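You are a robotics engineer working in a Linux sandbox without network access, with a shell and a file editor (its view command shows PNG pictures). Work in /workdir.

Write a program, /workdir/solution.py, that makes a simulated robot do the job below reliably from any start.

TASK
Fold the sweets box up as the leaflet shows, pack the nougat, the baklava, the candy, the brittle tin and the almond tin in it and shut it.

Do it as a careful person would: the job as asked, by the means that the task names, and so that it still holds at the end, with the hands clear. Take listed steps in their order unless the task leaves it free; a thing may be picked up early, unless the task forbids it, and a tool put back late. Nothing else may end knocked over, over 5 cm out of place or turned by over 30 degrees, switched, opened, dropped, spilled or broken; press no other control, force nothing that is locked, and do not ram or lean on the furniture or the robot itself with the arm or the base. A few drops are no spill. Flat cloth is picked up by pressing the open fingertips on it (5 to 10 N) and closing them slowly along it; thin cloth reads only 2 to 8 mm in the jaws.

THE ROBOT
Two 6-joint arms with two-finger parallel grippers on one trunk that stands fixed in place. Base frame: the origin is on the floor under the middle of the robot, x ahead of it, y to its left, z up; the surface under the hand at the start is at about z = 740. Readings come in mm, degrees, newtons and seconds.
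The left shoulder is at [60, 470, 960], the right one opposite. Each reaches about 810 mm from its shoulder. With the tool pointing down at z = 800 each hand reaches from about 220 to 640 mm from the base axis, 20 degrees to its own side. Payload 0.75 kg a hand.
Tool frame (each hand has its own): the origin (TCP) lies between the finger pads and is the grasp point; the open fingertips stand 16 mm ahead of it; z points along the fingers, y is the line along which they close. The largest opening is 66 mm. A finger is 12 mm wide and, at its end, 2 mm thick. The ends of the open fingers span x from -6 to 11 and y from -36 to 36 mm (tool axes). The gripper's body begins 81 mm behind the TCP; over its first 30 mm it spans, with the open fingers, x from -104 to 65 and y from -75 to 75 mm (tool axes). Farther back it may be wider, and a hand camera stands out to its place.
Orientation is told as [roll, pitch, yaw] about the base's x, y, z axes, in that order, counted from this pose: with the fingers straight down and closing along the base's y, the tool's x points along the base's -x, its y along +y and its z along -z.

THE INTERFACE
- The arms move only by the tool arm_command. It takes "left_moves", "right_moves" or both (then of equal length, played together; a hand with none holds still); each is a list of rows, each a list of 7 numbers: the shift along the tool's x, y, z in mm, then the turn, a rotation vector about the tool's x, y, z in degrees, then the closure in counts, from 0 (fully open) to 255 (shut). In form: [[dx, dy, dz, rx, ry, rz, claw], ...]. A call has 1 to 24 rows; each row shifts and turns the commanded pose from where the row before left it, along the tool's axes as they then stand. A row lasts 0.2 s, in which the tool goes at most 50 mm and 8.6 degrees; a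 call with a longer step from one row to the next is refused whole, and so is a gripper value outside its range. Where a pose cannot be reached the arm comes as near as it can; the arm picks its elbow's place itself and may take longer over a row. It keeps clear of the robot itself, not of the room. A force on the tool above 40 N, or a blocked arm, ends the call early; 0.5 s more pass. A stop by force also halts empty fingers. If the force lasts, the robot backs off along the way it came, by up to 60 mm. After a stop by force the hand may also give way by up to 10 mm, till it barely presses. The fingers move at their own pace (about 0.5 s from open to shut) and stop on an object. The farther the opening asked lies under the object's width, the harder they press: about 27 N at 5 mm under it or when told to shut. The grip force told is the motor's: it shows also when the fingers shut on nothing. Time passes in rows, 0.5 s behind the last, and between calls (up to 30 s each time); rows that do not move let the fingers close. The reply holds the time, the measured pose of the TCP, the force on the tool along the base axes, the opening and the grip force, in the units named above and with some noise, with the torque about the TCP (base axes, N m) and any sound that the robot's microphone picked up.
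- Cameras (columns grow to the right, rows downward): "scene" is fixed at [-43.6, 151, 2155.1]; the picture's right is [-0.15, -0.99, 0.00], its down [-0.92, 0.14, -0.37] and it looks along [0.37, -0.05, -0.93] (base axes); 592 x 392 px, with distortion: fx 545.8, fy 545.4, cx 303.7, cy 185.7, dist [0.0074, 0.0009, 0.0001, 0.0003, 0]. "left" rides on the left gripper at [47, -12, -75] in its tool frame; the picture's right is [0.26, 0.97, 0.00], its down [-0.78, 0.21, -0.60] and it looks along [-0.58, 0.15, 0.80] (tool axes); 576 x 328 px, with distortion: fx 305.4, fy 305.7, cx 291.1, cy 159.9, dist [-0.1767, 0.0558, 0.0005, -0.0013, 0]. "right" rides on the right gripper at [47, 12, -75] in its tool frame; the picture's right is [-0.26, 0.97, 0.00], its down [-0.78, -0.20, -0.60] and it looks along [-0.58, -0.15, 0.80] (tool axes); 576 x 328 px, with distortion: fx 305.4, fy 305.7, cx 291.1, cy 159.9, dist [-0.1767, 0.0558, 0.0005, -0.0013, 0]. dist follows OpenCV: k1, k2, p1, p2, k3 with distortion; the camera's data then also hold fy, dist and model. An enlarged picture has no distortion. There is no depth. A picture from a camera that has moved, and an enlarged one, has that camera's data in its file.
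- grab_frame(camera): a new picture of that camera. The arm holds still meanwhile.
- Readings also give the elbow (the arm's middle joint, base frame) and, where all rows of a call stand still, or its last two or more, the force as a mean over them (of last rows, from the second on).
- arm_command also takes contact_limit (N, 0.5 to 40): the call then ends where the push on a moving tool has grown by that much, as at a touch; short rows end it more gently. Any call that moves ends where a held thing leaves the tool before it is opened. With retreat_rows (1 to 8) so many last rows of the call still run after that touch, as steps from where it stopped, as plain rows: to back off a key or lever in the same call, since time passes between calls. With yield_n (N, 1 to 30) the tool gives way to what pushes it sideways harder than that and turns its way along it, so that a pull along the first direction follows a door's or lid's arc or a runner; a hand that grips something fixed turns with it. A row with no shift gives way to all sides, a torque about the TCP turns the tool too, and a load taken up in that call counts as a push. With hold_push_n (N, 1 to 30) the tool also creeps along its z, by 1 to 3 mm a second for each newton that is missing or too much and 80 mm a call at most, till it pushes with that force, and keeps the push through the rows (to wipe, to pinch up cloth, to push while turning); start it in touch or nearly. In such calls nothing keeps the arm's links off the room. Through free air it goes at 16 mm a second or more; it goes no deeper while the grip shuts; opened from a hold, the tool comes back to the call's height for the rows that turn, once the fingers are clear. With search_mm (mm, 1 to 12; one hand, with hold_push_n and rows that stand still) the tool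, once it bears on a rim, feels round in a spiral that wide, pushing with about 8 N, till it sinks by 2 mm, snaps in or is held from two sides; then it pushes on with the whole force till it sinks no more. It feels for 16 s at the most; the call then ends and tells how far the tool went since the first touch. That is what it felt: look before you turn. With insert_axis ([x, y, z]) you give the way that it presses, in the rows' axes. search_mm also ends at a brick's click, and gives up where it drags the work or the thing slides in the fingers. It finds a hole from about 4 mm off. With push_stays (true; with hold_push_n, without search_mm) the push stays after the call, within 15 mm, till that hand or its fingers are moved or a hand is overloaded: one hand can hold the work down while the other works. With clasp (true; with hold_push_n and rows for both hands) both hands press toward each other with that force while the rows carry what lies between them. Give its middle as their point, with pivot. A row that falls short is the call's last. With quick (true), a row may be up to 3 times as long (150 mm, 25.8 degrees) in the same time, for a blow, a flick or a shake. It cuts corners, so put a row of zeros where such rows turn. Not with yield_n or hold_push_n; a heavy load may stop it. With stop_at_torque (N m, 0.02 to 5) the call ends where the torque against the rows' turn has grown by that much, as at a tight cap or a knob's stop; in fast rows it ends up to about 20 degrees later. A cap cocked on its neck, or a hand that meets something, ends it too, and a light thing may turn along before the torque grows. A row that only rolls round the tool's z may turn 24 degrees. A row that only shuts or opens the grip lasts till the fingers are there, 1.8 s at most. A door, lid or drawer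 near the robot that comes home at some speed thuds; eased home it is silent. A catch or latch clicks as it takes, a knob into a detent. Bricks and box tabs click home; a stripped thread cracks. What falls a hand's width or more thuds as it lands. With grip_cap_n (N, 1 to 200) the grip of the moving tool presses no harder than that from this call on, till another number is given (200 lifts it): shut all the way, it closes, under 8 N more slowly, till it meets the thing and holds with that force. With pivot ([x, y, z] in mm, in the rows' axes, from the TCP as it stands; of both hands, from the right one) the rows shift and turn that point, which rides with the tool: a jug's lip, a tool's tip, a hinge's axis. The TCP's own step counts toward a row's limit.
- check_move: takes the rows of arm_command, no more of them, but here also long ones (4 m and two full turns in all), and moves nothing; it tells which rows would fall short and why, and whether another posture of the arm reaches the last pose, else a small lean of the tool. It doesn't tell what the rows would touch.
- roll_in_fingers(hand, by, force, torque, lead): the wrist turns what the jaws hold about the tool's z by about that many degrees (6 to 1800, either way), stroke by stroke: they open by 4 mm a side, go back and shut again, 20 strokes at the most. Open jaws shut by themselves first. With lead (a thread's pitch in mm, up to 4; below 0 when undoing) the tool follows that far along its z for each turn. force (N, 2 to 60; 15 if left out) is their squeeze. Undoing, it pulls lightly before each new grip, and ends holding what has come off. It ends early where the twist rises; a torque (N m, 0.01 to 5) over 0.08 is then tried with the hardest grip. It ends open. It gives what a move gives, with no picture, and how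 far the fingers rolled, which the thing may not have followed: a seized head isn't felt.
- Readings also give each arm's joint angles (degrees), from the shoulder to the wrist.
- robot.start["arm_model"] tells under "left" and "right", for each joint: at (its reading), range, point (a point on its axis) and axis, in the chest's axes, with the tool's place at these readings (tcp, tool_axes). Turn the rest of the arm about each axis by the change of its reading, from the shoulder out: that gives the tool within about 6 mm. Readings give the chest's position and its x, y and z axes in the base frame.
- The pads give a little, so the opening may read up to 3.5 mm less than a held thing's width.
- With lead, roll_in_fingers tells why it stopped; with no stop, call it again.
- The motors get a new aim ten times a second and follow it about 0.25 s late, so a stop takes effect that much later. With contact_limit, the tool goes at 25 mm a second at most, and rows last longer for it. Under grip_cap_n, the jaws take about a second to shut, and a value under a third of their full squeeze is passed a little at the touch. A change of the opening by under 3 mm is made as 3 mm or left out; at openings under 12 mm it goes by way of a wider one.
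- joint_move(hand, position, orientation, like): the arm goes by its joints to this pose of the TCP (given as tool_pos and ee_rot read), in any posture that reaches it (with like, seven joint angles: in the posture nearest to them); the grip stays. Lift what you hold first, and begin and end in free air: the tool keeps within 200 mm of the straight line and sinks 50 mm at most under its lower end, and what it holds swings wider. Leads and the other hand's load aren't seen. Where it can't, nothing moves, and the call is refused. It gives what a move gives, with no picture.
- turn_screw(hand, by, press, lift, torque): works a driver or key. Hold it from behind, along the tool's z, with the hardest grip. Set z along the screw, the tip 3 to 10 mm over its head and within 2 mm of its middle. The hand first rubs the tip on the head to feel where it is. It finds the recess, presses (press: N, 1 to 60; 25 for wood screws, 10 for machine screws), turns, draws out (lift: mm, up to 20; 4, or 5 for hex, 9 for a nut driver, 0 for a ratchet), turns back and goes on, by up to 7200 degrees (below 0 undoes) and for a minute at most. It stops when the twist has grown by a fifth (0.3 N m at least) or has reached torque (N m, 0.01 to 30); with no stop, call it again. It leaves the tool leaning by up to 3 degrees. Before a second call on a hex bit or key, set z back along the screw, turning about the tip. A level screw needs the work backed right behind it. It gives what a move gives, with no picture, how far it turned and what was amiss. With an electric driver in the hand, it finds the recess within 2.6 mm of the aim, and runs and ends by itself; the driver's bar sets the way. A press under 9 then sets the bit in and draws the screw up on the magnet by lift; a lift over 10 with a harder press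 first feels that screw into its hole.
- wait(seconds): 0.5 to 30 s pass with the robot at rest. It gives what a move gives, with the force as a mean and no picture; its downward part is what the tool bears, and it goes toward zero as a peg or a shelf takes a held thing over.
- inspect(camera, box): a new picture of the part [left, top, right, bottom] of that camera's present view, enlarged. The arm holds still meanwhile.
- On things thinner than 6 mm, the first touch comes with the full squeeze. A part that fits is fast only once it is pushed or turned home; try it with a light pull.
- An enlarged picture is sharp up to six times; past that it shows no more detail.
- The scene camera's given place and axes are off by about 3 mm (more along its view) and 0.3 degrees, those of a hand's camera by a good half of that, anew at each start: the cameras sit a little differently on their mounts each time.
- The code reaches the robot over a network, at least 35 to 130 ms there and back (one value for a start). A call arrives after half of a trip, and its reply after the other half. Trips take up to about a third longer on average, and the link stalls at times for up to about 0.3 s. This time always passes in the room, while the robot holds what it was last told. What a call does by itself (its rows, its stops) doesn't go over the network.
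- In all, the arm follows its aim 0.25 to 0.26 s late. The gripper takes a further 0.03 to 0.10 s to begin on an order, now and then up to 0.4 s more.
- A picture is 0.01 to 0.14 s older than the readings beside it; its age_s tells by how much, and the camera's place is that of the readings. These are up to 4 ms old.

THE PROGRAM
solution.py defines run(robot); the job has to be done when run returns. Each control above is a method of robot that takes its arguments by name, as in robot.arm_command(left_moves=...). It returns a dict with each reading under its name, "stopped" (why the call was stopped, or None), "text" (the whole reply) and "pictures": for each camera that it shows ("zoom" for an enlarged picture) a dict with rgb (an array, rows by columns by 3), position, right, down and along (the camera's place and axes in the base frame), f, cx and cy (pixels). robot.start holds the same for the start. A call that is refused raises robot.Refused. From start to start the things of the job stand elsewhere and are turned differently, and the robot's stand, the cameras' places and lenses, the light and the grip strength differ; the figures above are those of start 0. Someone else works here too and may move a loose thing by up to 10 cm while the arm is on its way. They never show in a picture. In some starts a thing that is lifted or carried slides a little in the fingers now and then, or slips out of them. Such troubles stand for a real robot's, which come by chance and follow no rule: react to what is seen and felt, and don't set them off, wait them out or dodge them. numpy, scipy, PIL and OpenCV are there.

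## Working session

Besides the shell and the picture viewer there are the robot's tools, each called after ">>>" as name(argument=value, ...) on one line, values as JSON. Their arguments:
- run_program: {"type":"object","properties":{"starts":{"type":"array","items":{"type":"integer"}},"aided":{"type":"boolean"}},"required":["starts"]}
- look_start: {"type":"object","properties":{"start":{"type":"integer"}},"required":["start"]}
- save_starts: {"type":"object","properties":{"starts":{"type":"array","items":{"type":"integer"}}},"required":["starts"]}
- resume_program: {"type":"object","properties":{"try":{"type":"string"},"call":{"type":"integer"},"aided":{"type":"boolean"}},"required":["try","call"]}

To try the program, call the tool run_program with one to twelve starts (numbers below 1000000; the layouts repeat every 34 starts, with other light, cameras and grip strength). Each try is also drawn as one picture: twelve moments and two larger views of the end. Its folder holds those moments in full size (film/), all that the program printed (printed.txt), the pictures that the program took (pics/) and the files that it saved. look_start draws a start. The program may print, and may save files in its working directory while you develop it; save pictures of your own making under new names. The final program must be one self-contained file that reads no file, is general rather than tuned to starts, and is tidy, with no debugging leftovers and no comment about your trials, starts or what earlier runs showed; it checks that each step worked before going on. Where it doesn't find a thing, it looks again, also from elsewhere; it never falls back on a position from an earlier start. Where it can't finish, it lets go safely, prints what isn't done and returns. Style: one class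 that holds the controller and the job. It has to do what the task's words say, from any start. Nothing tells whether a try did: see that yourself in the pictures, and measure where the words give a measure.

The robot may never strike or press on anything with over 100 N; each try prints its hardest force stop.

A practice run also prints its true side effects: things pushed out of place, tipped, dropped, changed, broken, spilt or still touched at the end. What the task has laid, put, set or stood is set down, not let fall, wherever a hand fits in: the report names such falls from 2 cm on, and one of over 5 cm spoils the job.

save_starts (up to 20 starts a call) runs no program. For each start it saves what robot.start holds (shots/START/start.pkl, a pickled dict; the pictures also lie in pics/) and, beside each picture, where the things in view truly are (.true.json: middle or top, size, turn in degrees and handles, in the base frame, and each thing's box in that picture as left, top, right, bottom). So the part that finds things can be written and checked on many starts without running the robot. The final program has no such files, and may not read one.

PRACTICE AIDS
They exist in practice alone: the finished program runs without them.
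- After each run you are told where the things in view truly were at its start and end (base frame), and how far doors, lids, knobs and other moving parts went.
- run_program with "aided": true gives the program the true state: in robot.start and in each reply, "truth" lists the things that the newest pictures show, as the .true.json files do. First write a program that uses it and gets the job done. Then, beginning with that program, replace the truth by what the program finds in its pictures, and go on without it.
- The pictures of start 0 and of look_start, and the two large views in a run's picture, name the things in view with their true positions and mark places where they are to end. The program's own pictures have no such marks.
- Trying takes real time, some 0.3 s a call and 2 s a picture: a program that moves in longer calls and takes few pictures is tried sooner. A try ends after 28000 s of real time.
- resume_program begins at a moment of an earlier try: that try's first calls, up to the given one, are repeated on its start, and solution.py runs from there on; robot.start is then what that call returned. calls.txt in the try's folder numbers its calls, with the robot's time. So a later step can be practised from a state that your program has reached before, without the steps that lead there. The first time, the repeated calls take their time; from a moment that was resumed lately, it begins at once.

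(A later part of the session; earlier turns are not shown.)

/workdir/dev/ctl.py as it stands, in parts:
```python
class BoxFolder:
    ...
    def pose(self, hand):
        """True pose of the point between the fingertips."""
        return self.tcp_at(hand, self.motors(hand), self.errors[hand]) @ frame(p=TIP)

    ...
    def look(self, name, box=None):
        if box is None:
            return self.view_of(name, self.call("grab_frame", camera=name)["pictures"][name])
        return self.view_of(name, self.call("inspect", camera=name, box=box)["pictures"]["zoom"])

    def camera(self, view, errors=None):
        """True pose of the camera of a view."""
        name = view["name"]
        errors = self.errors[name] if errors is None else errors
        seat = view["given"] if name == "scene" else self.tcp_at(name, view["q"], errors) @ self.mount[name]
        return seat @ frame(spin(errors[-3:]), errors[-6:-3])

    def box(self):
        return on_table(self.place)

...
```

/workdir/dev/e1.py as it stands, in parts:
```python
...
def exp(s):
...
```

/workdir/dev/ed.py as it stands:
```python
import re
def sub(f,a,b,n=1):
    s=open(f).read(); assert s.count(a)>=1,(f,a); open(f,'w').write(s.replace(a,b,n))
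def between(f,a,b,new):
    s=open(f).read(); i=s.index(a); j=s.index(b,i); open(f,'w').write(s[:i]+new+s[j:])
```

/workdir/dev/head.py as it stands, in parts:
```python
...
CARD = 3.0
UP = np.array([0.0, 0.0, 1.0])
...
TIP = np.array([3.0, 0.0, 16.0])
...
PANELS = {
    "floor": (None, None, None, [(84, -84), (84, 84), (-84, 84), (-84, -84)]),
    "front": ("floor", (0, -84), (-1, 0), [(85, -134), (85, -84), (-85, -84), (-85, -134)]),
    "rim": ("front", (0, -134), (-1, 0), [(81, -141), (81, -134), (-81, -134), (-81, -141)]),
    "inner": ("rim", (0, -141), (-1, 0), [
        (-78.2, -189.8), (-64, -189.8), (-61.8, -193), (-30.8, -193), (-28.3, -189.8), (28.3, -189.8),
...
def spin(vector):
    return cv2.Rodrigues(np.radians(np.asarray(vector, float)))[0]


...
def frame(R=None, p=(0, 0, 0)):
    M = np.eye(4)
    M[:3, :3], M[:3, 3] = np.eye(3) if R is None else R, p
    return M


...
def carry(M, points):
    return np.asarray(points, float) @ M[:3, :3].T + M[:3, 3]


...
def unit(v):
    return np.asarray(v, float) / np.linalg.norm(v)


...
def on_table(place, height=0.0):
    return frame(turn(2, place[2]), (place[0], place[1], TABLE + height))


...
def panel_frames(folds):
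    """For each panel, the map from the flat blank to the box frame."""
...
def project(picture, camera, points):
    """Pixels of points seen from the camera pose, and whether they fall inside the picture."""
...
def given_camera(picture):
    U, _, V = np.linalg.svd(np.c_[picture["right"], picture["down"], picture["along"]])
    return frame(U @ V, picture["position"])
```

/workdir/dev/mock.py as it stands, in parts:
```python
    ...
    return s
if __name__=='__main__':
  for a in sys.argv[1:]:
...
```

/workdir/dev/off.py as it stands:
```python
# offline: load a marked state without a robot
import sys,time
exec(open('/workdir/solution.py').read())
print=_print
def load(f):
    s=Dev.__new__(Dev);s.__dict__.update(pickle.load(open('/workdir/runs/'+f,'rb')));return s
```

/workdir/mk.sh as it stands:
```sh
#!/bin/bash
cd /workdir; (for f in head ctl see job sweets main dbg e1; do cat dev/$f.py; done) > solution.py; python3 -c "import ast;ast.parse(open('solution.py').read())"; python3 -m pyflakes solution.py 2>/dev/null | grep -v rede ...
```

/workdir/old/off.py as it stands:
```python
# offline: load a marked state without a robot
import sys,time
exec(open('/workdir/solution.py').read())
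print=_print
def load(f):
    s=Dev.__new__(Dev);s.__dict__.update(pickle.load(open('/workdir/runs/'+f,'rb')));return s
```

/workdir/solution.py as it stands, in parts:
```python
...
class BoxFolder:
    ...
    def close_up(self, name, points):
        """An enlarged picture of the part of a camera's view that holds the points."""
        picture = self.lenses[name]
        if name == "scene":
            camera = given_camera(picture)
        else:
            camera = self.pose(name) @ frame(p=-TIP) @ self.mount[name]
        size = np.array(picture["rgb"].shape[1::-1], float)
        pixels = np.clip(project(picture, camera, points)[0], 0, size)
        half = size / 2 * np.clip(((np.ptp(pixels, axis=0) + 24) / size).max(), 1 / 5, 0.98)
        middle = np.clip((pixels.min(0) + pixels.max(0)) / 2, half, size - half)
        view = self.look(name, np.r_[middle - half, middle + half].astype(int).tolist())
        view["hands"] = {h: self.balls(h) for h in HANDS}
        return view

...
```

```bash
cd /workdir; cat > dev/sv.py <<'E'
# offline: the pictures of seen.pkl with their truth
exec(open('/workdir/dev/off.py').read())
import glob
def seen(run):
    fh=open(f'/workdir/runs/{run}/seen.pkl','rb');out=[]
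    log=pickle.load(open(f'/workdir/runs/{run}/log.pkl','rb'))
    while True:
        try: d=pickle.load(fh)
        except EOFError: break
        for v in d['views']: v['rgb']=cv2.imdecode(v['rgb'],-1)
        out.append(d)
    return out
def state(run,d):
    s=load(run+'/end.pkl');s.errors=d['errors'];s.mount=d['mount'];s.place=d['place'].copy();s.folds=dict(d['folds']);s.sweets=dict(d['sweets']);return s
def draw(s,v,folds=None,scale=1,col=(255,0,0),im=None):
    im=cv2.resize(v['rgb'],None,fx=scale,fy=scale,interpolation=cv2.INTER_CUBIC) if im is None else im;C=s.camera(v)
    for n,F in panel_frames(folds or s.folds).items():
        o=np.array(PANELS[n][3],float);px=project(v,C,carry(s.box()@F,np.c_[o,0*o[:,0]+3]))[0]
        cv2.polylines(im,[np.int32(((px+.5)*scale-.5)*16)],True,col,1,cv2.LINE_AA,4)
    return im
def save(ims,cols,f='/workdir/pics/m.png'):
    h=max(i.shape[0] for i in ims);w=max(i.shape[1] for i in ims);rows=(len(ims)+cols-1)//cols;M=np.zeros((rows*h,cols*w,3),np.uint8)
    for k,i in enumerate(ims): M[k//cols*h:k//cols*h+i.shape[0],k%cols*w:k%cols*w+i.shape[1]]=i if i.ndim==3 else i[...,None]
    cv2.imwrite(f,M[...,::-1])
E
cat > /tmp/a.py <<'E'
exec(open('/workdir/dev/sv.py').read())
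D=seen('049_start11');ims=[]
for d in (D[9],D[-1]):
    s=state('049_start11',d);print({k:round(v) for k,v in d['folds'].items()},d['known'])
    for v in d['views']: print(v['name'],v['rgb'].shape,v['f'],s.camera(v)[:3,3],s.camera(v)[:3,2]);ims.append(v['rgb'])
save([ims[0],ims[3],ims[1],ims[4],ims[2],ims[5]],2)
E
python3 /tmp/a.py
```

```text
{'floor': 0, 'front': 0, 'rim': 0, 'inner': 0, 'back': 0, 'lid': 0, 'flap': 0, ('side', 1): 84, ('front ear', 1): 0, ('back ear', 1): 0, ('wing', 1): 0, ('side', -1): 20, ('front ear', -1): 0, ('back ear', -1): 0, ('wing', -1): 0} [('front ear', -1), ('wing', -1), ('back ear', -1), 'lid', ('side', -1), 'rim', 'front', 'inner', 'flap']
left (326, 576, 3) 332.7 [ 248.5  192.4 1092.9] [ 0.4 -0.6 -0.7]
right (326, 576, 3) 333.9 [ 249.8 -246.3 1091.4] [ 0.4  0.6 -0.7]
scene (393, 592, 3) 1559.8 [ 493.8 -920.6 1066.2] [-0.2  1.  -0.3]
{'floor': 0, 'front': 90, 'rim': 78, 'inner': 101, 'back': 0, 'lid': 0, 'flap': 0, ('side', 1): 84, ('front ear', 1): 91, ('back ear', 1): 90, ('wing', 1): 18, ('side', -1): 89, ('front ear', -1): 90, ('back ear', -1): 89, ('wing', -1): 0} ['rim', ('front ear', -1), ('wing', -1), 'inner', 'front', ('side', -1), ('back ear', -1), 'lid', 'flap']
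left (326, 576, 3) 339.4 [ 262.3  189.  1090.1] [ 0.4 -0.6 -0.7]
right (326, 576, 3) 323.0 [ 261.1 -248.3 1086.8] [ 0.4  0.6 -0.8]
scene (393, 592, 3) 1559.8 [ 493.8 -920.6 1066.2] [-0.2  1.  -0.3]
```

View /workdir/pics/m.png

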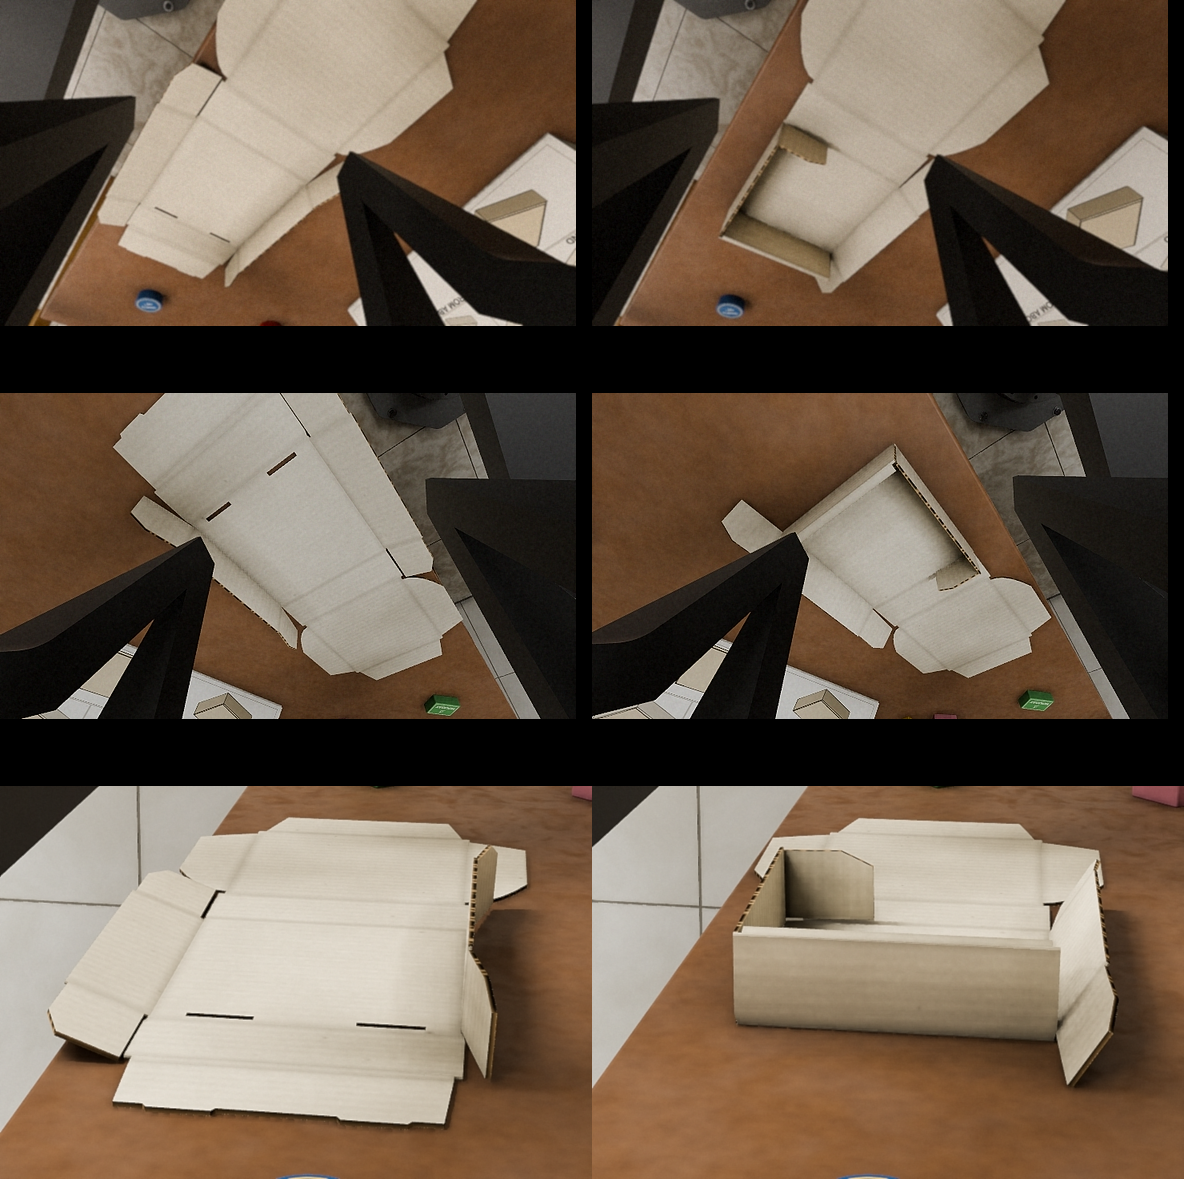

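```bash
cd /workdir; cat > /tmp/a.py <<'E'
exec(open('/workdir/dev/sv.py').read())
ims=[]
for run,k in (('050_start7',-1),('050_start21',-1),('049_start0',-1)):
    d=seen(run)[k];s=state(run,d);print(run,{k:round(v) for k,v in d['folds'].items() if abs(v)>1},d['known'])
    for v in d['views'][:2]:
        im=draw(s,v,scale=2);px=project(v,s.camera(v),carry(s.box(),(0,0,0)))[0]*2;x,y=np.int32(np.clip(px-(330,230),0,(1152-660,650-460)));ims.append(im[y:y+460,x:x+660])
save(ims,2)
E
python3 /tmp/a.py
```

```text
050_start7 {'inner': 20, ('side', 1): 84, ('front ear', 1): 82, ('side', -1): 80, ('front ear', -1): 88, ('back ear', -1): -4} [('front ear', -1), ('back ear', -1), ('wing', -1), ('side', -1), 'inner', 'lid', 'rim', 'front', ('front ear', 1)]
050_start21 {('side', 1): 16} [('front ear', -1), ('wing', -1), 'lid', ('side', -1), 'front', 'rim', 'inner', ('back ear', -1), 'flap']
049_start0 {} [('front ear', -1), ('wing', -1), 'lid', 'flap', ('side', -1), ('back ear', -1), 'back', 'front', 'rim']
```

View /workdir/pics/m.png

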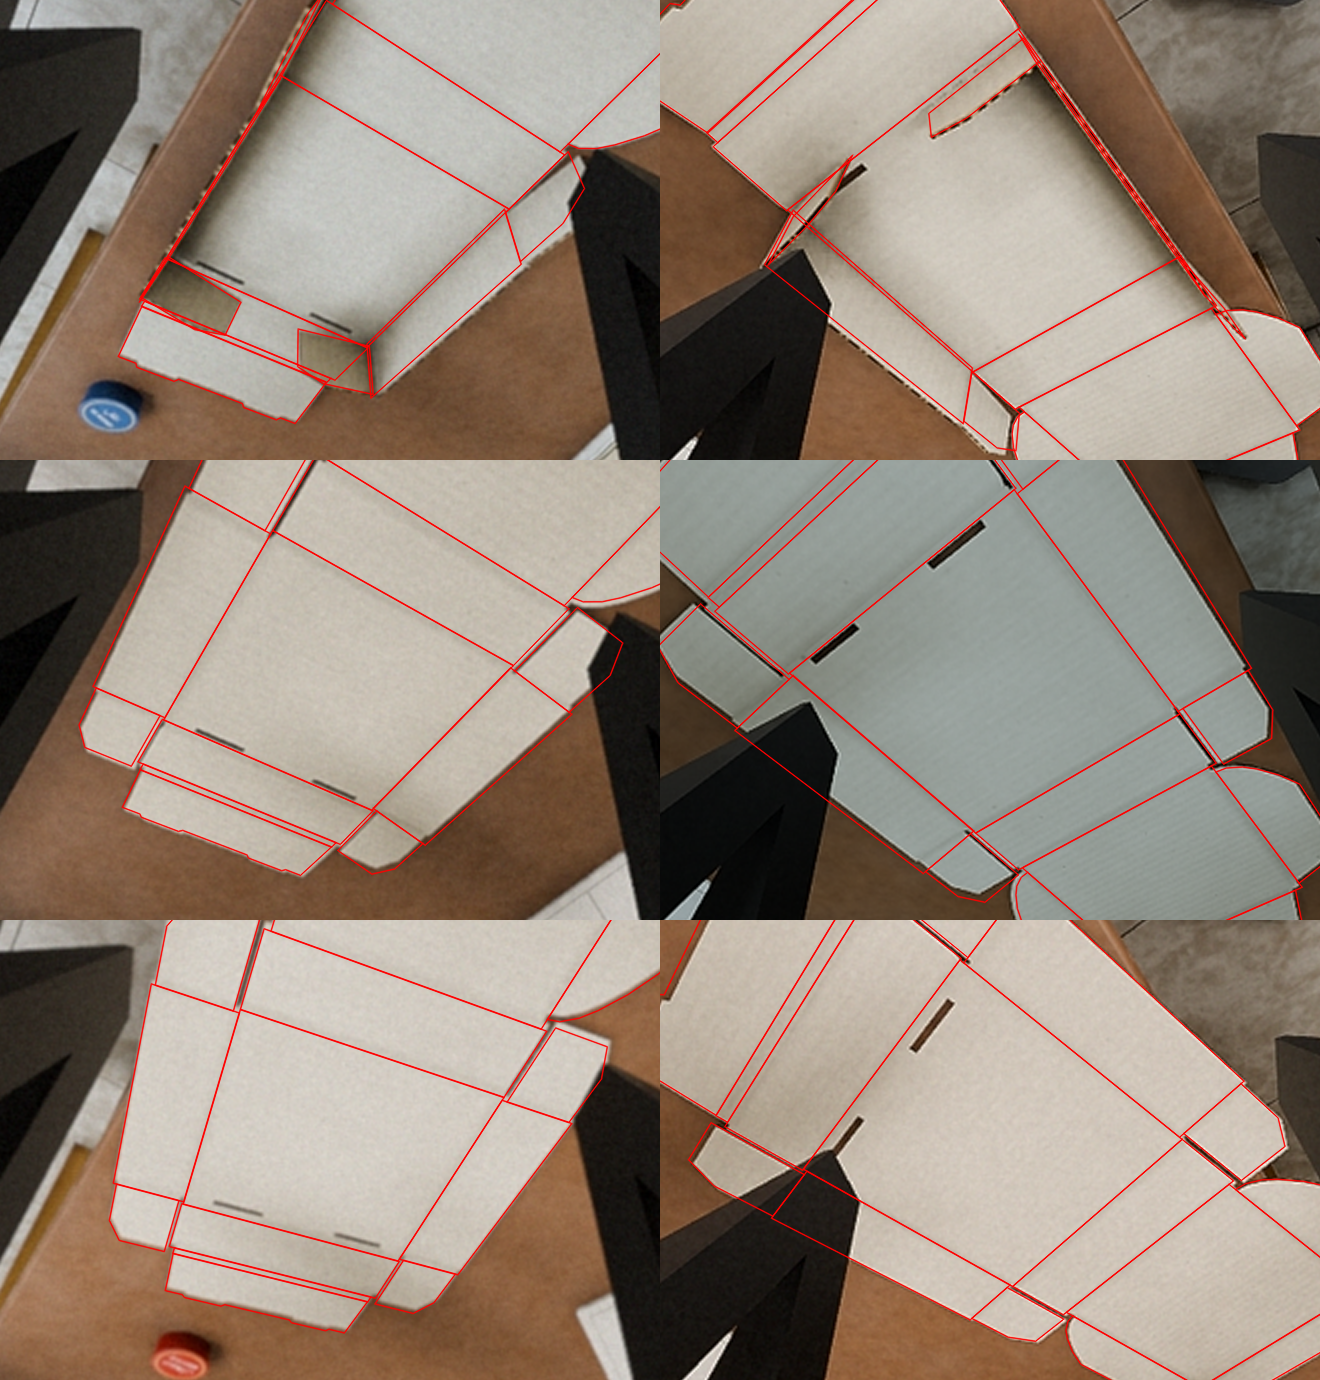

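```bash
cd /workdir; cat >> dev/head.py <<'E'

def outline_points(spacing):
    """Points round every panel of the flat blank: the panel's number, the point and the outward normal."""
    found = []
    for number, panel in enumerate(PANELS.values()):
        shape = np.array(panel[3], float)
        for a, b in zip(shape, np.roll(shape, -1, 0)):
            count, along = int(np.linalg.norm(b - a) / spacing + 0.3), unit(b - a)
            found += [(number, *(a + (b - a) * (k + 0.5) / count), 0, along[1], -along[0], 0) for k in range(count)]
    found = np.array(found)
    return found[:, 0].astype(int), found[:, 1:4], found[:, 4:]


def panel_chart():
    """The flat blank as a chart of panel numbers, two cells to the mm, with its origin at cell 400, 400."""
    chart = np.full((1100, 800), -1, np.int32)
    for number, panel in enumerate(PANELS.values()):
        cv2.fillPoly(chart, [np.int32(np.round(np.array(panel[3]) * 2 + 400))], number)
    return chart


OWNER, POINTS, NORMALS = outline_points(7)
CHART = panel_chart()


def first_hit(frames, eye, targets):
    """How far behind each target the ray from the eye first meets a panel, and which panel that is."""
    R, rays = frames[:, :3, :3], targets - eye
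    origin, way = np.einsum("pji,pj->pi", R, eye - frames[:, :3, 3])[:, None], rays @ R
    t = (CARD / 2 - origin[..., 2]) / (way[..., 2] + 1e-9)
    cell = np.clip((origin[..., :2] + t[..., None] * way[..., :2]) * 2 + 400.5, 0, (799, 1099)).astype(int)
    t[(CHART[cell[..., 1], cell[..., 0]] != np.arange(len(R))[:, None]) | (t < 0)] = np.inf
    return (t.min(0) - 1) * np.linalg.norm(rays, axis=1), t.argmin(0)

E
cat > dev/see.py <<'E'

    # ------------------------------------------------------------------ watching the box

    def close_up(self, name, points):
        """An enlarged picture of the part of a camera's view that holds the points."""
        picture = self.lenses[name]
        if name == "scene":
            camera = given_camera(picture)
        else:
            camera = self.pose(name) @ frame(p=-TIP) @ self.mount[name]
        size = np.array(picture["rgb"].shape[1::-1], float)
        pixels = np.clip(project(picture, camera, points)[0], 0, size)
        half = size / 2 * np.clip(((np.ptp(pixels, axis=0) + 24) / size).max(), 1 / 5, 0.98)
        middle = np.clip((pixels.min(0) + pixels.max(0)) / 2, half, size - half)
        return self.look(name, np.r_[middle - half, middle + half].astype(int).tolist())

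    def corners(self, folds):
        return np.vstack([carry(self.box() @ F, np.c_[PANELS[name][3], np.zeros(len(PANELS[name][3]))])
                          for name, F in panel_frames(folds).items()])

    def prepare(self, view):
        """Add to a view its camera, its colours against those of the card, and where fingers hide the scene."""
        colour = cv2.GaussianBlur(view["rgb"].astype(np.float32), (0, 0), 0.6) + 1
        view["camera"] = self.camera(view)
        pixels, seen = project(view, view["camera"], self.corners(self.folds))
        x, y, w, h = cv2.boundingRect(np.int32(pixels[seen]))
        near = colour[y:y + h, x:x + w].reshape(-1, 3)
        near = near[(near[:, 1] > 0.8 * near[:, 0]) & (near[:, 1] < 1.25 * near[:, 0]) & (near[:, 2] > 60)]
        colour /= np.percentile(near, 65, axis=0) if len(near) else 200
        red, green, blue = np.moveaxis(colour, 2, 0)
        dark = np.uint8((colour.max(2) < 0.36) & (blue > 0.8 * red))
        hidden = cv2.dilate(cv2.erode(dark, np.ones((6, 6), np.uint8)), np.ones((13, 13), np.uint8))
        card = np.clip(np.minimum((green / red - 0.77) / 0.1, (1.2 - green / red) / 0.1), 0, 1)
        view.update(colour=colour, card=card * np.clip((green - 0.12) / 0.15, 0, 1), clear=1.0 - hidden)
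        return view

    @staticmethod
    def shown(view, place, folds):
        """The edges that a view should show: their points on the blank, pixels, outward directions and weights."""
        frames = on_table(place) @ np.array(list(panel_frames(folds).values()))
        R, eye = frames[OWNER, :3, :3], view["camera"][:3, 3]
        faces = frames[:, :3, 2] * np.sign(((eye - frames[:, :3, 3]) * frames[:, :3, 2]).sum(1))[:, None]
        local = POINTS + UP * CARD * ((faces * frames[:, :3, 2]).sum(1) > 0)[OWNER, None]
        points = np.einsum("nij,nj->ni", R, local) + frames[OWNER, :3, 3]
        out = np.einsum("nij,nj->ni", R, NORMALS)
        ray, along = points - eye, np.cross(R[:, :, 2], out)
        ray /= np.linalg.norm(ray, axis=1, keepdims=True)
        aside = np.cross(along, ray)
        facing = (aside * out).sum(1, keepdims=True)
        aside *= np.sign(facing) / np.linalg.norm(aside, axis=1, keepdims=True)
        (pixels, ahead), (seen, _) = project(view, view["camera"], np.stack([points, points + along]))
        across = (ahead - pixels)[:, ::-1] * (1, -1) * np.sign(facing)
        length = np.linalg.norm(across, axis=1) + 1e-9
        behind, panel = first_hit(frames, eye, points + 3 * aside)
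        steep = abs((faces[OWNER] * ray).sum(1))
        same = ((faces[panel] * faces[OWNER]).sum(1) > 0.9) & (behind < 9 / steep)
        weight = np.where(np.isinf(behind), 1.0, 0.7 * (behind > 3) * ~same) * np.clip(8 * steep - 0.4, 0, 1)
        keep = np.flatnonzero(seen & (weight > 0))
        return keep, local[keep], pixels[keep], across[keep] / length[keep, None], (weight * length)[keep]

    @staticmethod
    def edginess(view, pixels, across, span=1.0):
        """How strongly card ends at the pixels, and whether they are in plain sight."""
        maps = [np.float32(pixels + k * span * across).reshape(-1, pixels.shape[-2], 2) for k in (-1, 1, -2)]
        inner, outer, card, clear = (cv2.remap(view[key], maps[k], None, cv2.INTER_LINEAR, borderMode=cv2.BORDER_REPLICATE)
                                     for key, k in (("colour", 0), ("colour", 1), ("card", 2), ("clear", 2)))
        drop = (inner - outer) @ np.float32((0.1, 0.4, 0.5))
        return np.maximum(drop, -0.5 * drop) * card, clear

    def likeness(self, views, place, folds):
        """How well a state of the box explains the views."""
        total = 0.0
        for view in views:
            _, _, pixels, across, weight = self.shown(view, place, folds)
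            if len(weight):
                strength, clear = self.edginess(view, pixels, across, 1.5)
                total += (weight * clear * (np.tanh(strength / 0.2) - 0.3)).sum()
        return total

    def shift_box(self, views, reach, step, turns):
        """Search round the box's place for where its edges fit best."""
        grid, best = np.arange(-reach, reach + 0.1, step), (-np.inf, None)
        shifts = np.array([(x, y, 0) for x, y in product(grid, grid)])
        for angle in turns:
            place, score = self.place + (0, 0, angle), -np.linalg.norm(shifts, axis=1) / 20
            for view in views:
                index, local, _, across, weight = (part[::2] for part in self.shown(view, place, self.folds))
                if len(weight):
                    points = self.placed(index, local, place, self.folds)
                    pixels, seen = project(view, view["camera"], points + shifts[:, None])
                    strength, clear = self.edginess(view, pixels, across, max(1.5, 0.55 * step))
                    score = score + (weight * clear * seen * (np.tanh(strength / 0.3) - 0.2)).sum(1)
            best = max(best, (score.max(), place + shifts[score.argmax()]), key=lambda b: b[0])
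        self.place = best[1]

    @staticmethod
    def placed(index, local, place, folds):
        frames = (on_table(place) @ np.array(list(panel_frames(folds).values())))[OWNER[index]]
        return np.einsum("nij,nj->ni", frames[:, :3, :3], local) + frames[:, :3, 3]

    def scan(self, views, **ranges):
        pass

    def try_angles(self, views, options):
        """Take the best of the options, each a change to the angles of some panels."""
        self.folds = max(({**self.folds, **option} for option in [{}] + options),
                         key=lambda folds: self.likeness(views, self.place, folds))

    def refine(self, views, reach):
        """Fit place and angles to the edges within reach pixels; tells the share of the outline that was found."""
        names, offsets, matches, share = list(PANELS)[1:], np.arange(-reach, reach + 0.1, 0.5), [], np.zeros(2)
        for view in views:
            index, local, pixels, across, weight = self.shown(view, self.place, self.folds)
            if len(weight):
                strength, clear = self.edginess(view, pixels + offsets[:, None, None] * across, across)
                i, k = np.arange(len(index)), (strength * np.exp(-(offsets / reach) ** 2 / 2)[:, None])[1:-1].argmax(0) + 1
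                a, b, c = strength[k - 1, i], strength[k, i], strength[k + 1, i]
                at = offsets[k] + 0.5 * np.clip(0.5 * (a - c) / np.minimum(a - 2 * b + c, -1e-4), -1, 1)
                weight = weight * clear.min(0)
                share += (weight * (b > 0.08) * (abs(at) < 1.5)).sum(), weight.sum()
                weight *= np.clip(b / 0.2, 0, 1) * (b > 0.04) * (b >= np.maximum(a, c))
                matches.append((view, index, local, pixels + at[:, None] * across, across, np.sqrt(weight)))
        start = np.r_[self.place, [self.folds[name] for name in names], np.zeros(3 * len(matches))]
        scale = np.r_[10, 10, 5, np.full(len(names), 4.0), np.tile((0.04, 0.04, 0.1), len(matches))]

        def misfit(x):
            parts, folds = [(x - start) / scale], dict(zip(names, x[3:]))
            for (view, index, local, pixels, across, weight), (*tilt, bloom) in zip(matches, x[3 + len(names):].reshape(-1, 3)):
                seen = project(view, view["camera"] @ frame(spin((*tilt, 0))), self.placed(index, local, x[:3], folds))[0]
                miss = ((seen - pixels) * across).sum(1) + bloom
                parts.append(weight * miss / (1 + (3 * miss / reach) ** 2) ** 0.35)
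            return np.concatenate(parts)

        x = least_squares(misfit, start, x_scale=scale, max_nfev=6).x
        self.place, self.folds = x[:3], {"floor": 0.0, **dict(zip(names, x[3:]))}
        return share[0] / (share[1] + 1e-9)

    def track(self, views, moved):
        """Bring place and angles up to date with the views; tells the share of the outline that fits."""
        self.shift_box(views, 15, 2.5, np.arange(-5, 5.1, 1))
        for name in moved:
            if name != "floor":
                self.try_angles(views, [{name: a} for a in np.arange(0, 125, 2.0)])
        for name in list(PANELS)[1:]:
            if name not in moved and PANELS[name][0] in moved:
                self.try_angles(views, [{name: self.folds[name] + a} for a in np.arange(-20, 21, 2.0)])
        for reach in (5, 3, 2.5):
            share = self.refine(views, reach)
        return share
E
cat > dev/vt.py <<'E'
exec(open('/workdir/dev/sv.py').read())
nm=lambda k:k if isinstance(k,str) else k[0].replace('front ','f').replace('back ','b')+'+-'[k[1]<0]
def test(run,chain=True,show=(),nv=2,only=None):
    prev=None;ims=[];E=[]
    for i,d in enumerate(seen(run)):
        if d['kind']!='box': continue
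        s=state(run,d);s.place,s.folds=d['before'][0].copy(),dict(d['before'][1])
        if prev and chain:
            for k in s.folds:
                if k not in d['moved'] and s.folds[k]==prev[1][k]: s.folds[k]=prev[0][k]
        if only and i not in only: continue
        t=time.time();views=[s.prepare(v) for v in d['views'][:nv]];share=s.track(views,d['moved'])
        prev=(dict(s.folds),d['folds']);e=s.place-d['place'];E.append(e)
        print(i,[nm(m) for m in d['moved']],'err',e,f'share {share:.2f} t {time.time()-t:.1f}',' '.join(f"{nm(k)}={v:.0f}"+(f"({d['folds'][k]:.0f})" if k in d['known'] else '') for k,v in s.folds.items() if abs(v-d['folds'][k]*(k in d['known']))>2.5))
        if i in show:
            for v in views:
                im=draw(s,v,scale=2);px=project(v,s.camera(v),carry(s.box(),(0,0,0)))[0]*2;x,y=np.int32(np.clip(px-(330,230),0,(1152-660,650-460)));ims.append(im[y:y+460,x:x+660])
    if ims: save(ims,nv)
    print(run,'mean',np.mean(E,0).round(2),'sd',np.std(E,0).round(2))
if __name__=='__main__':
    for a in sys.argv[1:]:
        r,*sh=a.split(',');test(r,show=list(map(int,sh)))
E
./mk.sh; python3 dev/vt.py 049_start11,9,15,24
```

```text
2 [] err [ 0.6  0.1 -0. ] share 0.98 t 0.5 
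4 ['floor'] err [ 0.3 -0.2 -0.1] share 0.95 t 0.7 
5 ['floor'] err [ 0.3 -0.7 -0.1] share 0.92 t 0.7 
6 ['floor'] err [ 0.6 -0.4 -0.1] share 0.96 t 0.7 
7 ['side+'] err [ 0.8 -0.4 -0.1] share 0.97 t 0.8 side+=19
8 ['side+'] err [ 0.7 -0.2 -0.1] share 0.96 t 0.7 side+=86 fear+=-13 bear+=-13
9 ['side-'] err [ 0.3 -0.1 -0.2] share 0.98 t 0.7 side+=86 fear+=-13 bear+=-13
10 ['side-'] err [-0.1  0.1  0.1] share 0.80 t 0.9 side+=86 fear+=-13 bear+=-13 side-=98(85)
11 ['inner'] err [0.3 0.  0. ] share 0.76 t 0.7 rim=-5(-0) inner=24(18) side+=86 fear+=-13 bear+=-13 side-=97(85)
12 ['fear+'] err [ 0.1 -0.3  0. ] share 0.81 t 0.7 rim=-4(-0) inner=25(18) side+=70 bear+=-9 side-=98(85)
13 ['fear+'] err [ 0.2  0.  -0.1] share 0.71 t 0.6 rim=-7(-0) inner=25(18) side+=61 fear+=88 bear+=-8 side-=98(85)
14 ['fear-'] err [ 0.5 -0.5 -0.1] share 0.72 t 0.7 rim=-6(-0) inner=27(18) side+=62 fear+=89 bear+=-9 side-=97(82) fear-=95(90)
15 ['front', 'rim', 'inner'] err [ 0.8 -0.7 -0.1] share 0.72 t 1.0 rim=4(1) side+=60 fear+=89 bear+=-7 side-=97(82) fear-=98(90) bear-=-11(-8)
16 ['front', 'rim', 'inner'] err [-0.1 -0.9 -0.3] share 0.70 t 1.0 front=49(55) rim=36(14) inner=124(78) side+=58 fear+=89 bear+=-8 fear-=109(88)
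17 ['front', 'rim', 'inner'] err [ 0.2 -0.6 -0.3] share 0.79 t 1.0 rim=90(78) inner=98(101) side+=57 fear+=93 bear+=-7 fear-=105(90)
18 ['bear+'] err [ 0.1 -0.6 -0.4] share 0.83 t 0.8 rim=90(78) inner=97(101) side+=56 fear+=93 bear+=-7 fear-=106(90)
19 ['bear-'] err [ 0.1 -0.8 -0.2] share 0.85 t 0.7 rim=89(78) side+=57 fear+=95 bear+=-8 fear-=105(90) bear-=2(89)
20 ['wing+'] err [ 0.2 -0.5 -0.2] share 0.81 t 0.7 rim=85(78) side+=58 fear+=96 bear+=-9 fear-=104(90) bear-=2(89)
21 ['wing+'] err [-0.1 -0.6 -0.2] share 0.85 t 0.9 rim=82(78) inner=106(101) side+=56 fear+=96 bear+=-8 fear-=101(90) bear-=2(89)
22 ['wing+'] err [ 0.3 -0.6 -0.2] share 0.82 t 0.8 inner=109(101) side+=56 fear+=97 bear+=-8 fear-=98(90) bear-=2(89)
23 ['wing+'] err [-0.1 -0.3 -0.3] share 0.85 t 0.8 inner=111(101) side+=56 fear+=96 bear+=-8 fear-=100(90) bear-=2(89)
24 ['wing+'] err [ 0.5 -1.  -0.2] share 0.83 t 0.7 inner=112(101) side+=57 fear+=96 bear+=-7 fear-=98(90) bear-=2(89)
049_start11 mean [ 0.3 -0.4 -0.1] sd [0.3 0.3 0.1]
```

View /workdir/pics/m.png

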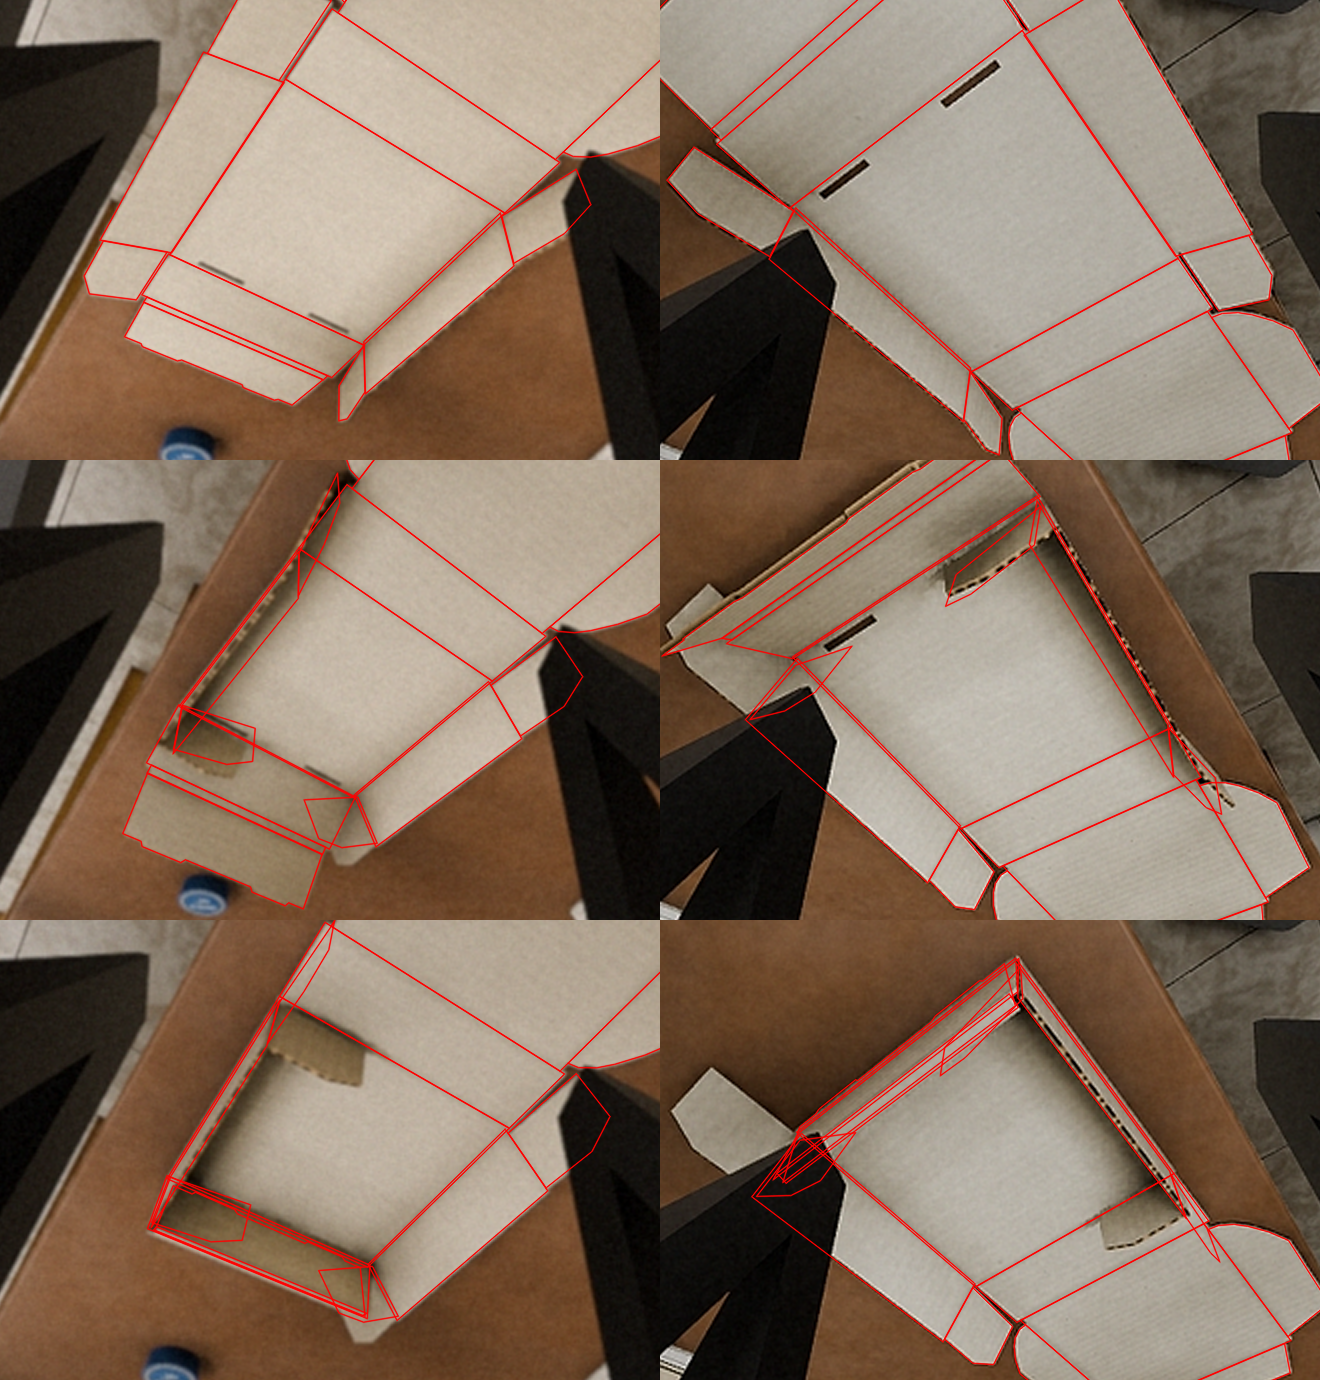

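```bash
cd /workdir; cat > /tmp/p.py <<'E'
exec(open('dev/ed.py').read())
sub('dev/head.py','''OWNER, POINTS, NORMALS = outline_points(7)
CHART = panel_chart()
''','''OWNER, POINTS, NORMALS = outline_points(7)
CHART = panel_chart()
CUT = CHART[tuple(np.int32((POINTS + 1.2 * NORMALS) * 2 + 400.5).T[1::-1])] < 0


def frames_at(place, folds):
    return on_table(place) @ np.array(list(panel_frames(folds).values()))


def placed(frames, index, points):
    """Where points of the outline lie in the base frame."""
    return np.einsum("nij,nj->ni", frames[OWNER[index], :3, :3], points) + frames[OWNER[index], :3, 3]
''')
s=open('dev/see.py').read();i=s.index('    @staticmethod\n    def shown')
open('dev/see.py','w').write(s[:i]+'''    @staticmethod
    def shown(view, frames):
        """The edges that a view should show: their points on the blank, pixels, directions off the card, weights."""
        eye, R = view["camera"][:3, 3], frames[OWNER, :3, :3]
        side = np.sign(((eye - frames[:, :3, 3]) * frames[:, :3, 2]).sum(1))[:, None]
        faces, lift = frames[:, :3, 2] * side, UP * CARD / 2 * side[OWNER]
        points = placed(frames, slice(None), POINTS + UP * CARD / 2)
        ray = (points - eye) / np.linalg.norm(points - eye, axis=1, keepdims=True)
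        out = np.einsum("nij,nj->ni", R, NORMALS)
        along = np.cross(R[:, :, 2], out)
        aside = np.cross(along, ray) * -side[OWNER]
        aside /= np.linalg.norm(aside, axis=1, keepdims=True)
        behind, panel = first_hit(frames, eye, points + 3.5 * aside)
        steep, cut_face = -(faces[OWNER] * ray).sum(1), CUT * np.clip(-3 * (faces[OWNER] * aside).sum(1) - 0.6, 0, 1)
        flush = ((faces[panel] * faces[OWNER]).sum(1) > 0.9) & (behind * steep < 6)
        bare, over_card = np.isinf(behind), np.isfinite(behind) & (behind > 3) & ~flush
        weight = np.r_[(bare + 0.7 * over_card) * np.clip(8 * steep - 0.4, 0, 1), 0.7 * over_card * cut_face]
        keep = np.flatnonzero(weight > 0)
        index, sense = keep % len(OWNER), np.where(keep < len(OWNER), 1, -1)[:, None]
        local = POINTS[index] + UP * CARD / 2 + lift[index] * sense
        points = placed(frames, index, local)
        (pixels, ahead), (seen, _) = project(view, view["camera"], np.stack([points, points + along[index]]))
        across = (ahead - pixels)[:, ::-1] * (-1, 1) * side[OWNER[index]] * sense
        length = np.linalg.norm(across, axis=1) + 1e-9
        return [part[seen] for part in (index, local, pixels, across / length[:, None], weight[keep] * length)]

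    @staticmethod
    def edginess(view, pixels, across, span):
        """How sharply card ends at the pixels, and whether they are in plain sight."""
        def read(key, steps):
            at = np.float32(pixels + steps * span * across).reshape(-1, len(across), 2)
            return cv2.remap(view[key], at, None, cv2.INTER_LINEAR, borderMode=cv2.BORDER_REPLICATE)

        far_in, inner, outer, far_out = (read("tone", k) for k in (-3, -1, 1, 3))
        drop = inner - outer
        slope = np.minimum(abs(far_in - inner), abs(outer - far_out))
        strength = (np.maximum(drop, -0.5 * drop) - slope) / (0.4 + 0.6 * np.maximum(inner, outer))
        return np.maximum(strength, 0) * read("card", -1.5), read("clear", 0)

    def likeness(self, views, folds):
        """For each panel, how well it explains the views at these angles, and how much of it they should show."""
        frames, total = frames_at(self.place, folds), np.zeros((2, len(PANELS)))
        for view in views:
            index, _, pixels, across, weight = self.shown(view, frames)
            if len(index):
                strength, clear = (part[0] for part in self.edginess(view, pixels, across, 1.5))
                total += [np.bincount(OWNER[index], weight * clear * k, len(PANELS)) for k in (np.tanh(strength / 0.2), 1)]
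        return total

    def shift_box(self, views, reach, step, turns):
        """Search round the box's place for where its edges fit best."""
        grid, best = np.arange(-reach, reach + 0.1, step), (-np.inf, None)
        shifts = np.array([(x, y, 0) for x, y in product(grid, grid)])
        for angle in turns:
            place, score = self.place + (0, 0, angle), -np.linalg.norm(shifts, axis=1) / 20
            frames = frames_at(place, self.folds)
            for view in views:
                index, local, _, across, weight = (part[::2] for part in self.shown(view, frames))
                if len(index):
                    pixels, seen = project(view, view["camera"], placed(frames, index, local) + shifts[:, None])
                    strength, clear = self.edginess(view, pixels, across, max(1.5, 0.55 * step))
                    score = score + (weight * clear * seen * (np.tanh(strength / 0.3) - 0.2)).sum(1)
            best = max(best, (score.max(), place + shifts[score.argmax()]), key=lambda b: b[0])
        self.place = best[1]

    def try_angles(self, views, options):
        """Take the best of the options, each a change to the angles of some panels."""
        def merit(option):
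            found, expected = self.likeness(views, {**self.folds, **option}).sum(1)
            return found - 0.35 * expected - min(12, sum(abs(a - self.folds[n]) for n, a in option.items()) / 2)

        self.folds.update(max([{}] + options, key=merit))

    def refine(self, views, reach):
        """Fit place and angles to the edges within reach pixels."""
        names, offsets, matches = list(PANELS)[1:], np.arange(-reach, reach + 0.1, 0.5), []
        for view in views:
            index, local, pixels, across, weight = self.shown(view, frames_at(self.place, self.folds))
            if len(index):
                strength, clear = self.edginess(view, pixels + offsets[:, None, None] * across, across, 1.0)
                likely = strength * np.exp(-(offsets / reach) ** 2 / 2)[:, None]
                i, k = np.arange(len(index)), likely[1:-1].argmax(0) + 1
                a, b, c = strength[k - 1, i], strength[k, i], strength[k + 1, i]
                at = offsets[k] + 0.5 * np.clip(0.5 * (a - c) / np.minimum(a - 2 * b + c, -1e-4), -1, 1)
                weight *= clear.min(0) * np.clip((b - 0.04) / 0.2, 0, 1) * (b >= np.maximum(a, c))
                matches.append((view, index, local, pixels + at[:, None] * across, across, np.sqrt(weight)))
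        start = np.r_[self.place, [self.folds[name] for name in names], np.zeros(3 * len(matches))]
        scale = np.r_[10, 10, 5, np.full(len(names), 1.0), np.tile((0.04, 0.04, 0.1), len(matches))]

        def misfit(x):
            parts, frames = [(x - start) / scale], frames_at(x[:3], dict(zip(names, x[3:])))
            for match, (*tilt, bloom) in zip(matches, x[3 + len(names):].reshape(-1, 3)):
                view, index, local, pixels, across, weight = match
                seen = project(view, view["camera"] @ frame(spin((*tilt, 0))), placed(frames, index, local))[0]
                miss = ((seen - pixels) * across).sum(1) + bloom
                parts.append(weight * miss / (1 + (3 * miss / reach) ** 2) ** 0.35)
            return np.concatenate(parts)

        x = least_squares(misfit, start, x_scale=scale, max_nfev=6).x
        self.place, self.folds = x[:3], {"floor": 0.0, **dict(zip(names, x[3:]))}

    def options(self, name):
        """The angles at which a panel, with those that hang on it, may be found."""
        if name == "front":
            return [{"front": a, "rim": b / 8, "inner": b} for a in range(0, 96, 4) for b in range(0, 130, 4)]
        if name == "back":
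            return [{"back": a, "lid": b - a} for a in range(0, 100, 4) for b in np.arange(a - 9, a + 100, 1.5)]
        if name[0] == "side":
            return [{name: a, ("front ear", name[1]): b, ("back ear", name[1]): b}
                    for a in range(0, 112, 2) for b in (0, -12)] * (self.folds["front ear", name[1]] < 15
                    ) + [{name: a} for a in range(0, 112, 2)]
        return [{name: a} for a in range(-30 * ("ear" in name[0]), 126, 2)]

    def track(self, views, moved):
        """Bring place and angles up to date with the views; tells the share of the outline that fits."""
        self.shift_box(views, 15, 2.5, range(-5, 6))
        for name in moved:
            self.try_angles(views, self.options(name))
        for reach in (5, 3):
            self.refine(views, reach)
        for number, name in enumerate(PANELS):
            found, expected = self.likeness(views, self.folds)[:, number]
            if name not in ("floor", "rim") and found < 0.55 * expected - 5:
                if name not in moved: print('  doubt', name, round(found), round(expected))  #dev
                self.try_angles(views, self.options(name) if name != "lid" else self.options("back"))
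        for reach in (4, 2.5):
            self.refine(views, reach)
        found, expected = self.likeness(views, self.folds).sum(1)
        return found / (expected + 1)
''')
sub('dev/see.py','view.update(colour=colour, card','view.update(tone=colour @ np.float32((0.1, 0.4, 0.5)), card')
sub('dev/vt.py',"s.track(views,d['moved'])","s.track(views,[m for m in d['moved'] if m not in ('floor','rim','lid') and (m!='inner' or len(d['moved'])==1)])")
E
python3 /tmp/p.py; ./mk.sh; python3 dev/vt.py 049_start11,13,15,24
```

```text
2 [] err [ 0.5  0.2 -0.1] share 0.96 t 0.4 
4 ['floor'] err [ 0.2 -0.1 -0.1] share 0.93 t 0.4 
5 ['floor'] err [ 0.2 -0.3 -0.1] share 0.92 t 0.4 
6 ['floor'] err [ 0.6 -0.  -0.1] share 0.93 t 0.4 Traceback (most recent call last):
  File "/workdir/dev/vt.py", line 22, in <module>
    r,*sh=a.split(',');test(r,show=list(map(int,sh)))
                       ~~~~^^^^^^^^^^^^^^^^^^^^^^^^^^
  File "/workdir/dev/vt.py", line 12, in test
    t=time.time();views=[s.prepare(v) for v in d['views'][:nv]];share=s.track(views,[m for m in d['moved'] if m not in ('floor','rim','lid') and (m!='inner' or len(d['moved'])==1)])
                                                                      ~~~~~~~^^^^^^^^^^^^^^^^^^^^^^^^^^^^^^^^^^^^^^^^^^^^^^^^^^^^^^^^^^^^^^^^^^^^^^^^^^^^^^^^^^^^^^^^^^^^^^^^^^^^^^^^
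  File "<string>", line 929, in track
  File "<string>", line 920, in options
TypeError: can't multiply sequence by non-int of type 'numpy.bool'
```

```bash
cd /workdir; cat > /tmp/p.py <<'E'
exec(open('dev/ed.py').read())
between('dev/see.py','        if name[0] == "side":','        return [{name: a} for a in range(-30','''        if name[0] == "side" and self.folds["front ear", name[1]] < 15:
            return [{name: a, ("front ear", name[1]): b, ("back ear", name[1]): b}
                    for a in range(0, 112, 2) for b in (0, -12)]
''')
E
python3 /tmp/p.py; ./mk.sh; python3 dev/vt.py 049_start11,13,15,24
```

```text
2 [] err [ 0.5  0.2 -0.1] share 0.96 t 0.4 
4 ['floor'] err [ 0.2 -0.1 -0.1] share 0.93 t 0.4 
5 ['floor'] err [ 0.2 -0.3 -0.1] share 0.92 t 0.4 
6 ['floor'] err [ 0.6 -0.  -0.1] share 0.93 t 0.4 
7 ['side+'] err [ 0.6 -0.2 -0.1] share 0.94 t 0.7 side+=22
8 ['side+'] err [ 0.6  0.1 -0.1] share 0.93 t 0.7 side+=86 fear+=-13 bear+=-13
9 ['side-'] err [ 0.1  0.  -0.2] share 0.95 t 0.7 side+=86 fear+=-13 bear+=-13
10 ['side-'] err [-0.2  0.3  0.1] share 0.78 t 0.7 side+=86 fear+=-13 bear+=-13 side-=89(85)
11 ['inner'] err [-0.2  0.2 -0.1] share 0.81 t 0.7 side+=85 fear+=-14 bear+=-13
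  doubt ('side', 1) 1 27
  doubt ('side', -1) 20 47
12 ['fear+'] err [-0.6  0.1 -0.1] share 0.74 t 1.3 side+=69 fear+=-11 bear+=-11
  doubt ('side', -1) 15 40
13 ['fear+'] err [-0.3  0.2 -0.1] share 0.75 t 1.0 side+=61 fear+=-7 bear+=-10
  doubt ('side', -1) 6 27
14 ['fear-'] err [-0.   0.1 -0.1] share 0.82 t 0.9 side+=62 fear+=-6 bear+=-10 wing-=-3(0)
15 ['front', 'rim', 'inner'] err [ 0.4 -0.1 -0.1] share 0.75 t 2.6 front=44(47) inner=24(21) side+=60 fear+=-7 bear+=-9
  doubt inner 21 83
  doubt ('front ear', -1) 8 33
16 ['front', 'rim', 'inner'] err [-0.4 -0.5 -0.3] share 0.68 t 3.0 front=51(55) inner=113(78) side+=58 fear+=-8 bear+=-9 side-=76(86) fear-=91(88) wing-=-2(1)
  doubt inner 9 30
  doubt ('front ear', -1) 6 26
17 ['front', 'rim', 'inner'] err [-0.1 -0.4 -0.3] share 0.74 t 3.0 rim=82(78) inner=106(101) side+=56 fear+=-8 bear+=-8 side-=79(89) fear-=83(90)
18 ['bear+'] err [-0.2 -0.3 -0.4] share 0.75 t 0.9 rim=83(78) inner=105(101) side+=56 fear+=-7 bear+=-10 side-=80(89) fear-=83(90)
19 ['bear-'] err [-0.6 -0.8 -0.3] share 0.75 t 1.2 rim=83(78) inner=105(101) side+=55 fear+=-6 bear+=-10 side-=81(89) fear-=83(90)
20 ['wing+'] err [-0.5 -0.4 -0.3] share 0.73 t 0.7 rim=84(78) inner=104(101) side+=56 fear+=-6 bear+=-9 side-=81(89) fear-=83(90) bear-=92(89)
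21 ['wing+'] err [-0.6 -0.5 -0.2] share 0.74 t 0.6 rim=84(78) inner=104(101) side+=55 fear+=-7 bear+=-9 side-=79(89) fear-=83(90) bear-=92(89)
  doubt ('back ear', -1) 15 37
22 ['wing+'] err [-0.4 -0.5 -0.2] share 0.73 t 0.8 rim=85(78) side+=55 fear+=-7 bear+=-9 side-=80(89) fear-=83(90) bear-=93(89)
  doubt ('back ear', -1) 15 37
23 ['wing+'] err [-0.5 -0.4 -0.4] share 0.73 t 0.9 rim=85(78) side+=55 fear+=-7 bear+=-9 wing+=3 side-=80(89) fear-=83(90) bear-=93(89)
  doubt ('back ear', -1) 14 37
24 ['wing+'] err [-0.4 -0.9 -0.3] share 0.71 t 0.9 rim=86(78) side+=55 fear+=-6 bear+=-9 wing+=3 side-=80(89) fear-=83(90) bear-=93(89)
049_start11 mean [-0.1 -0.2 -0.2] sd [0.4 0.3 0.1]
```

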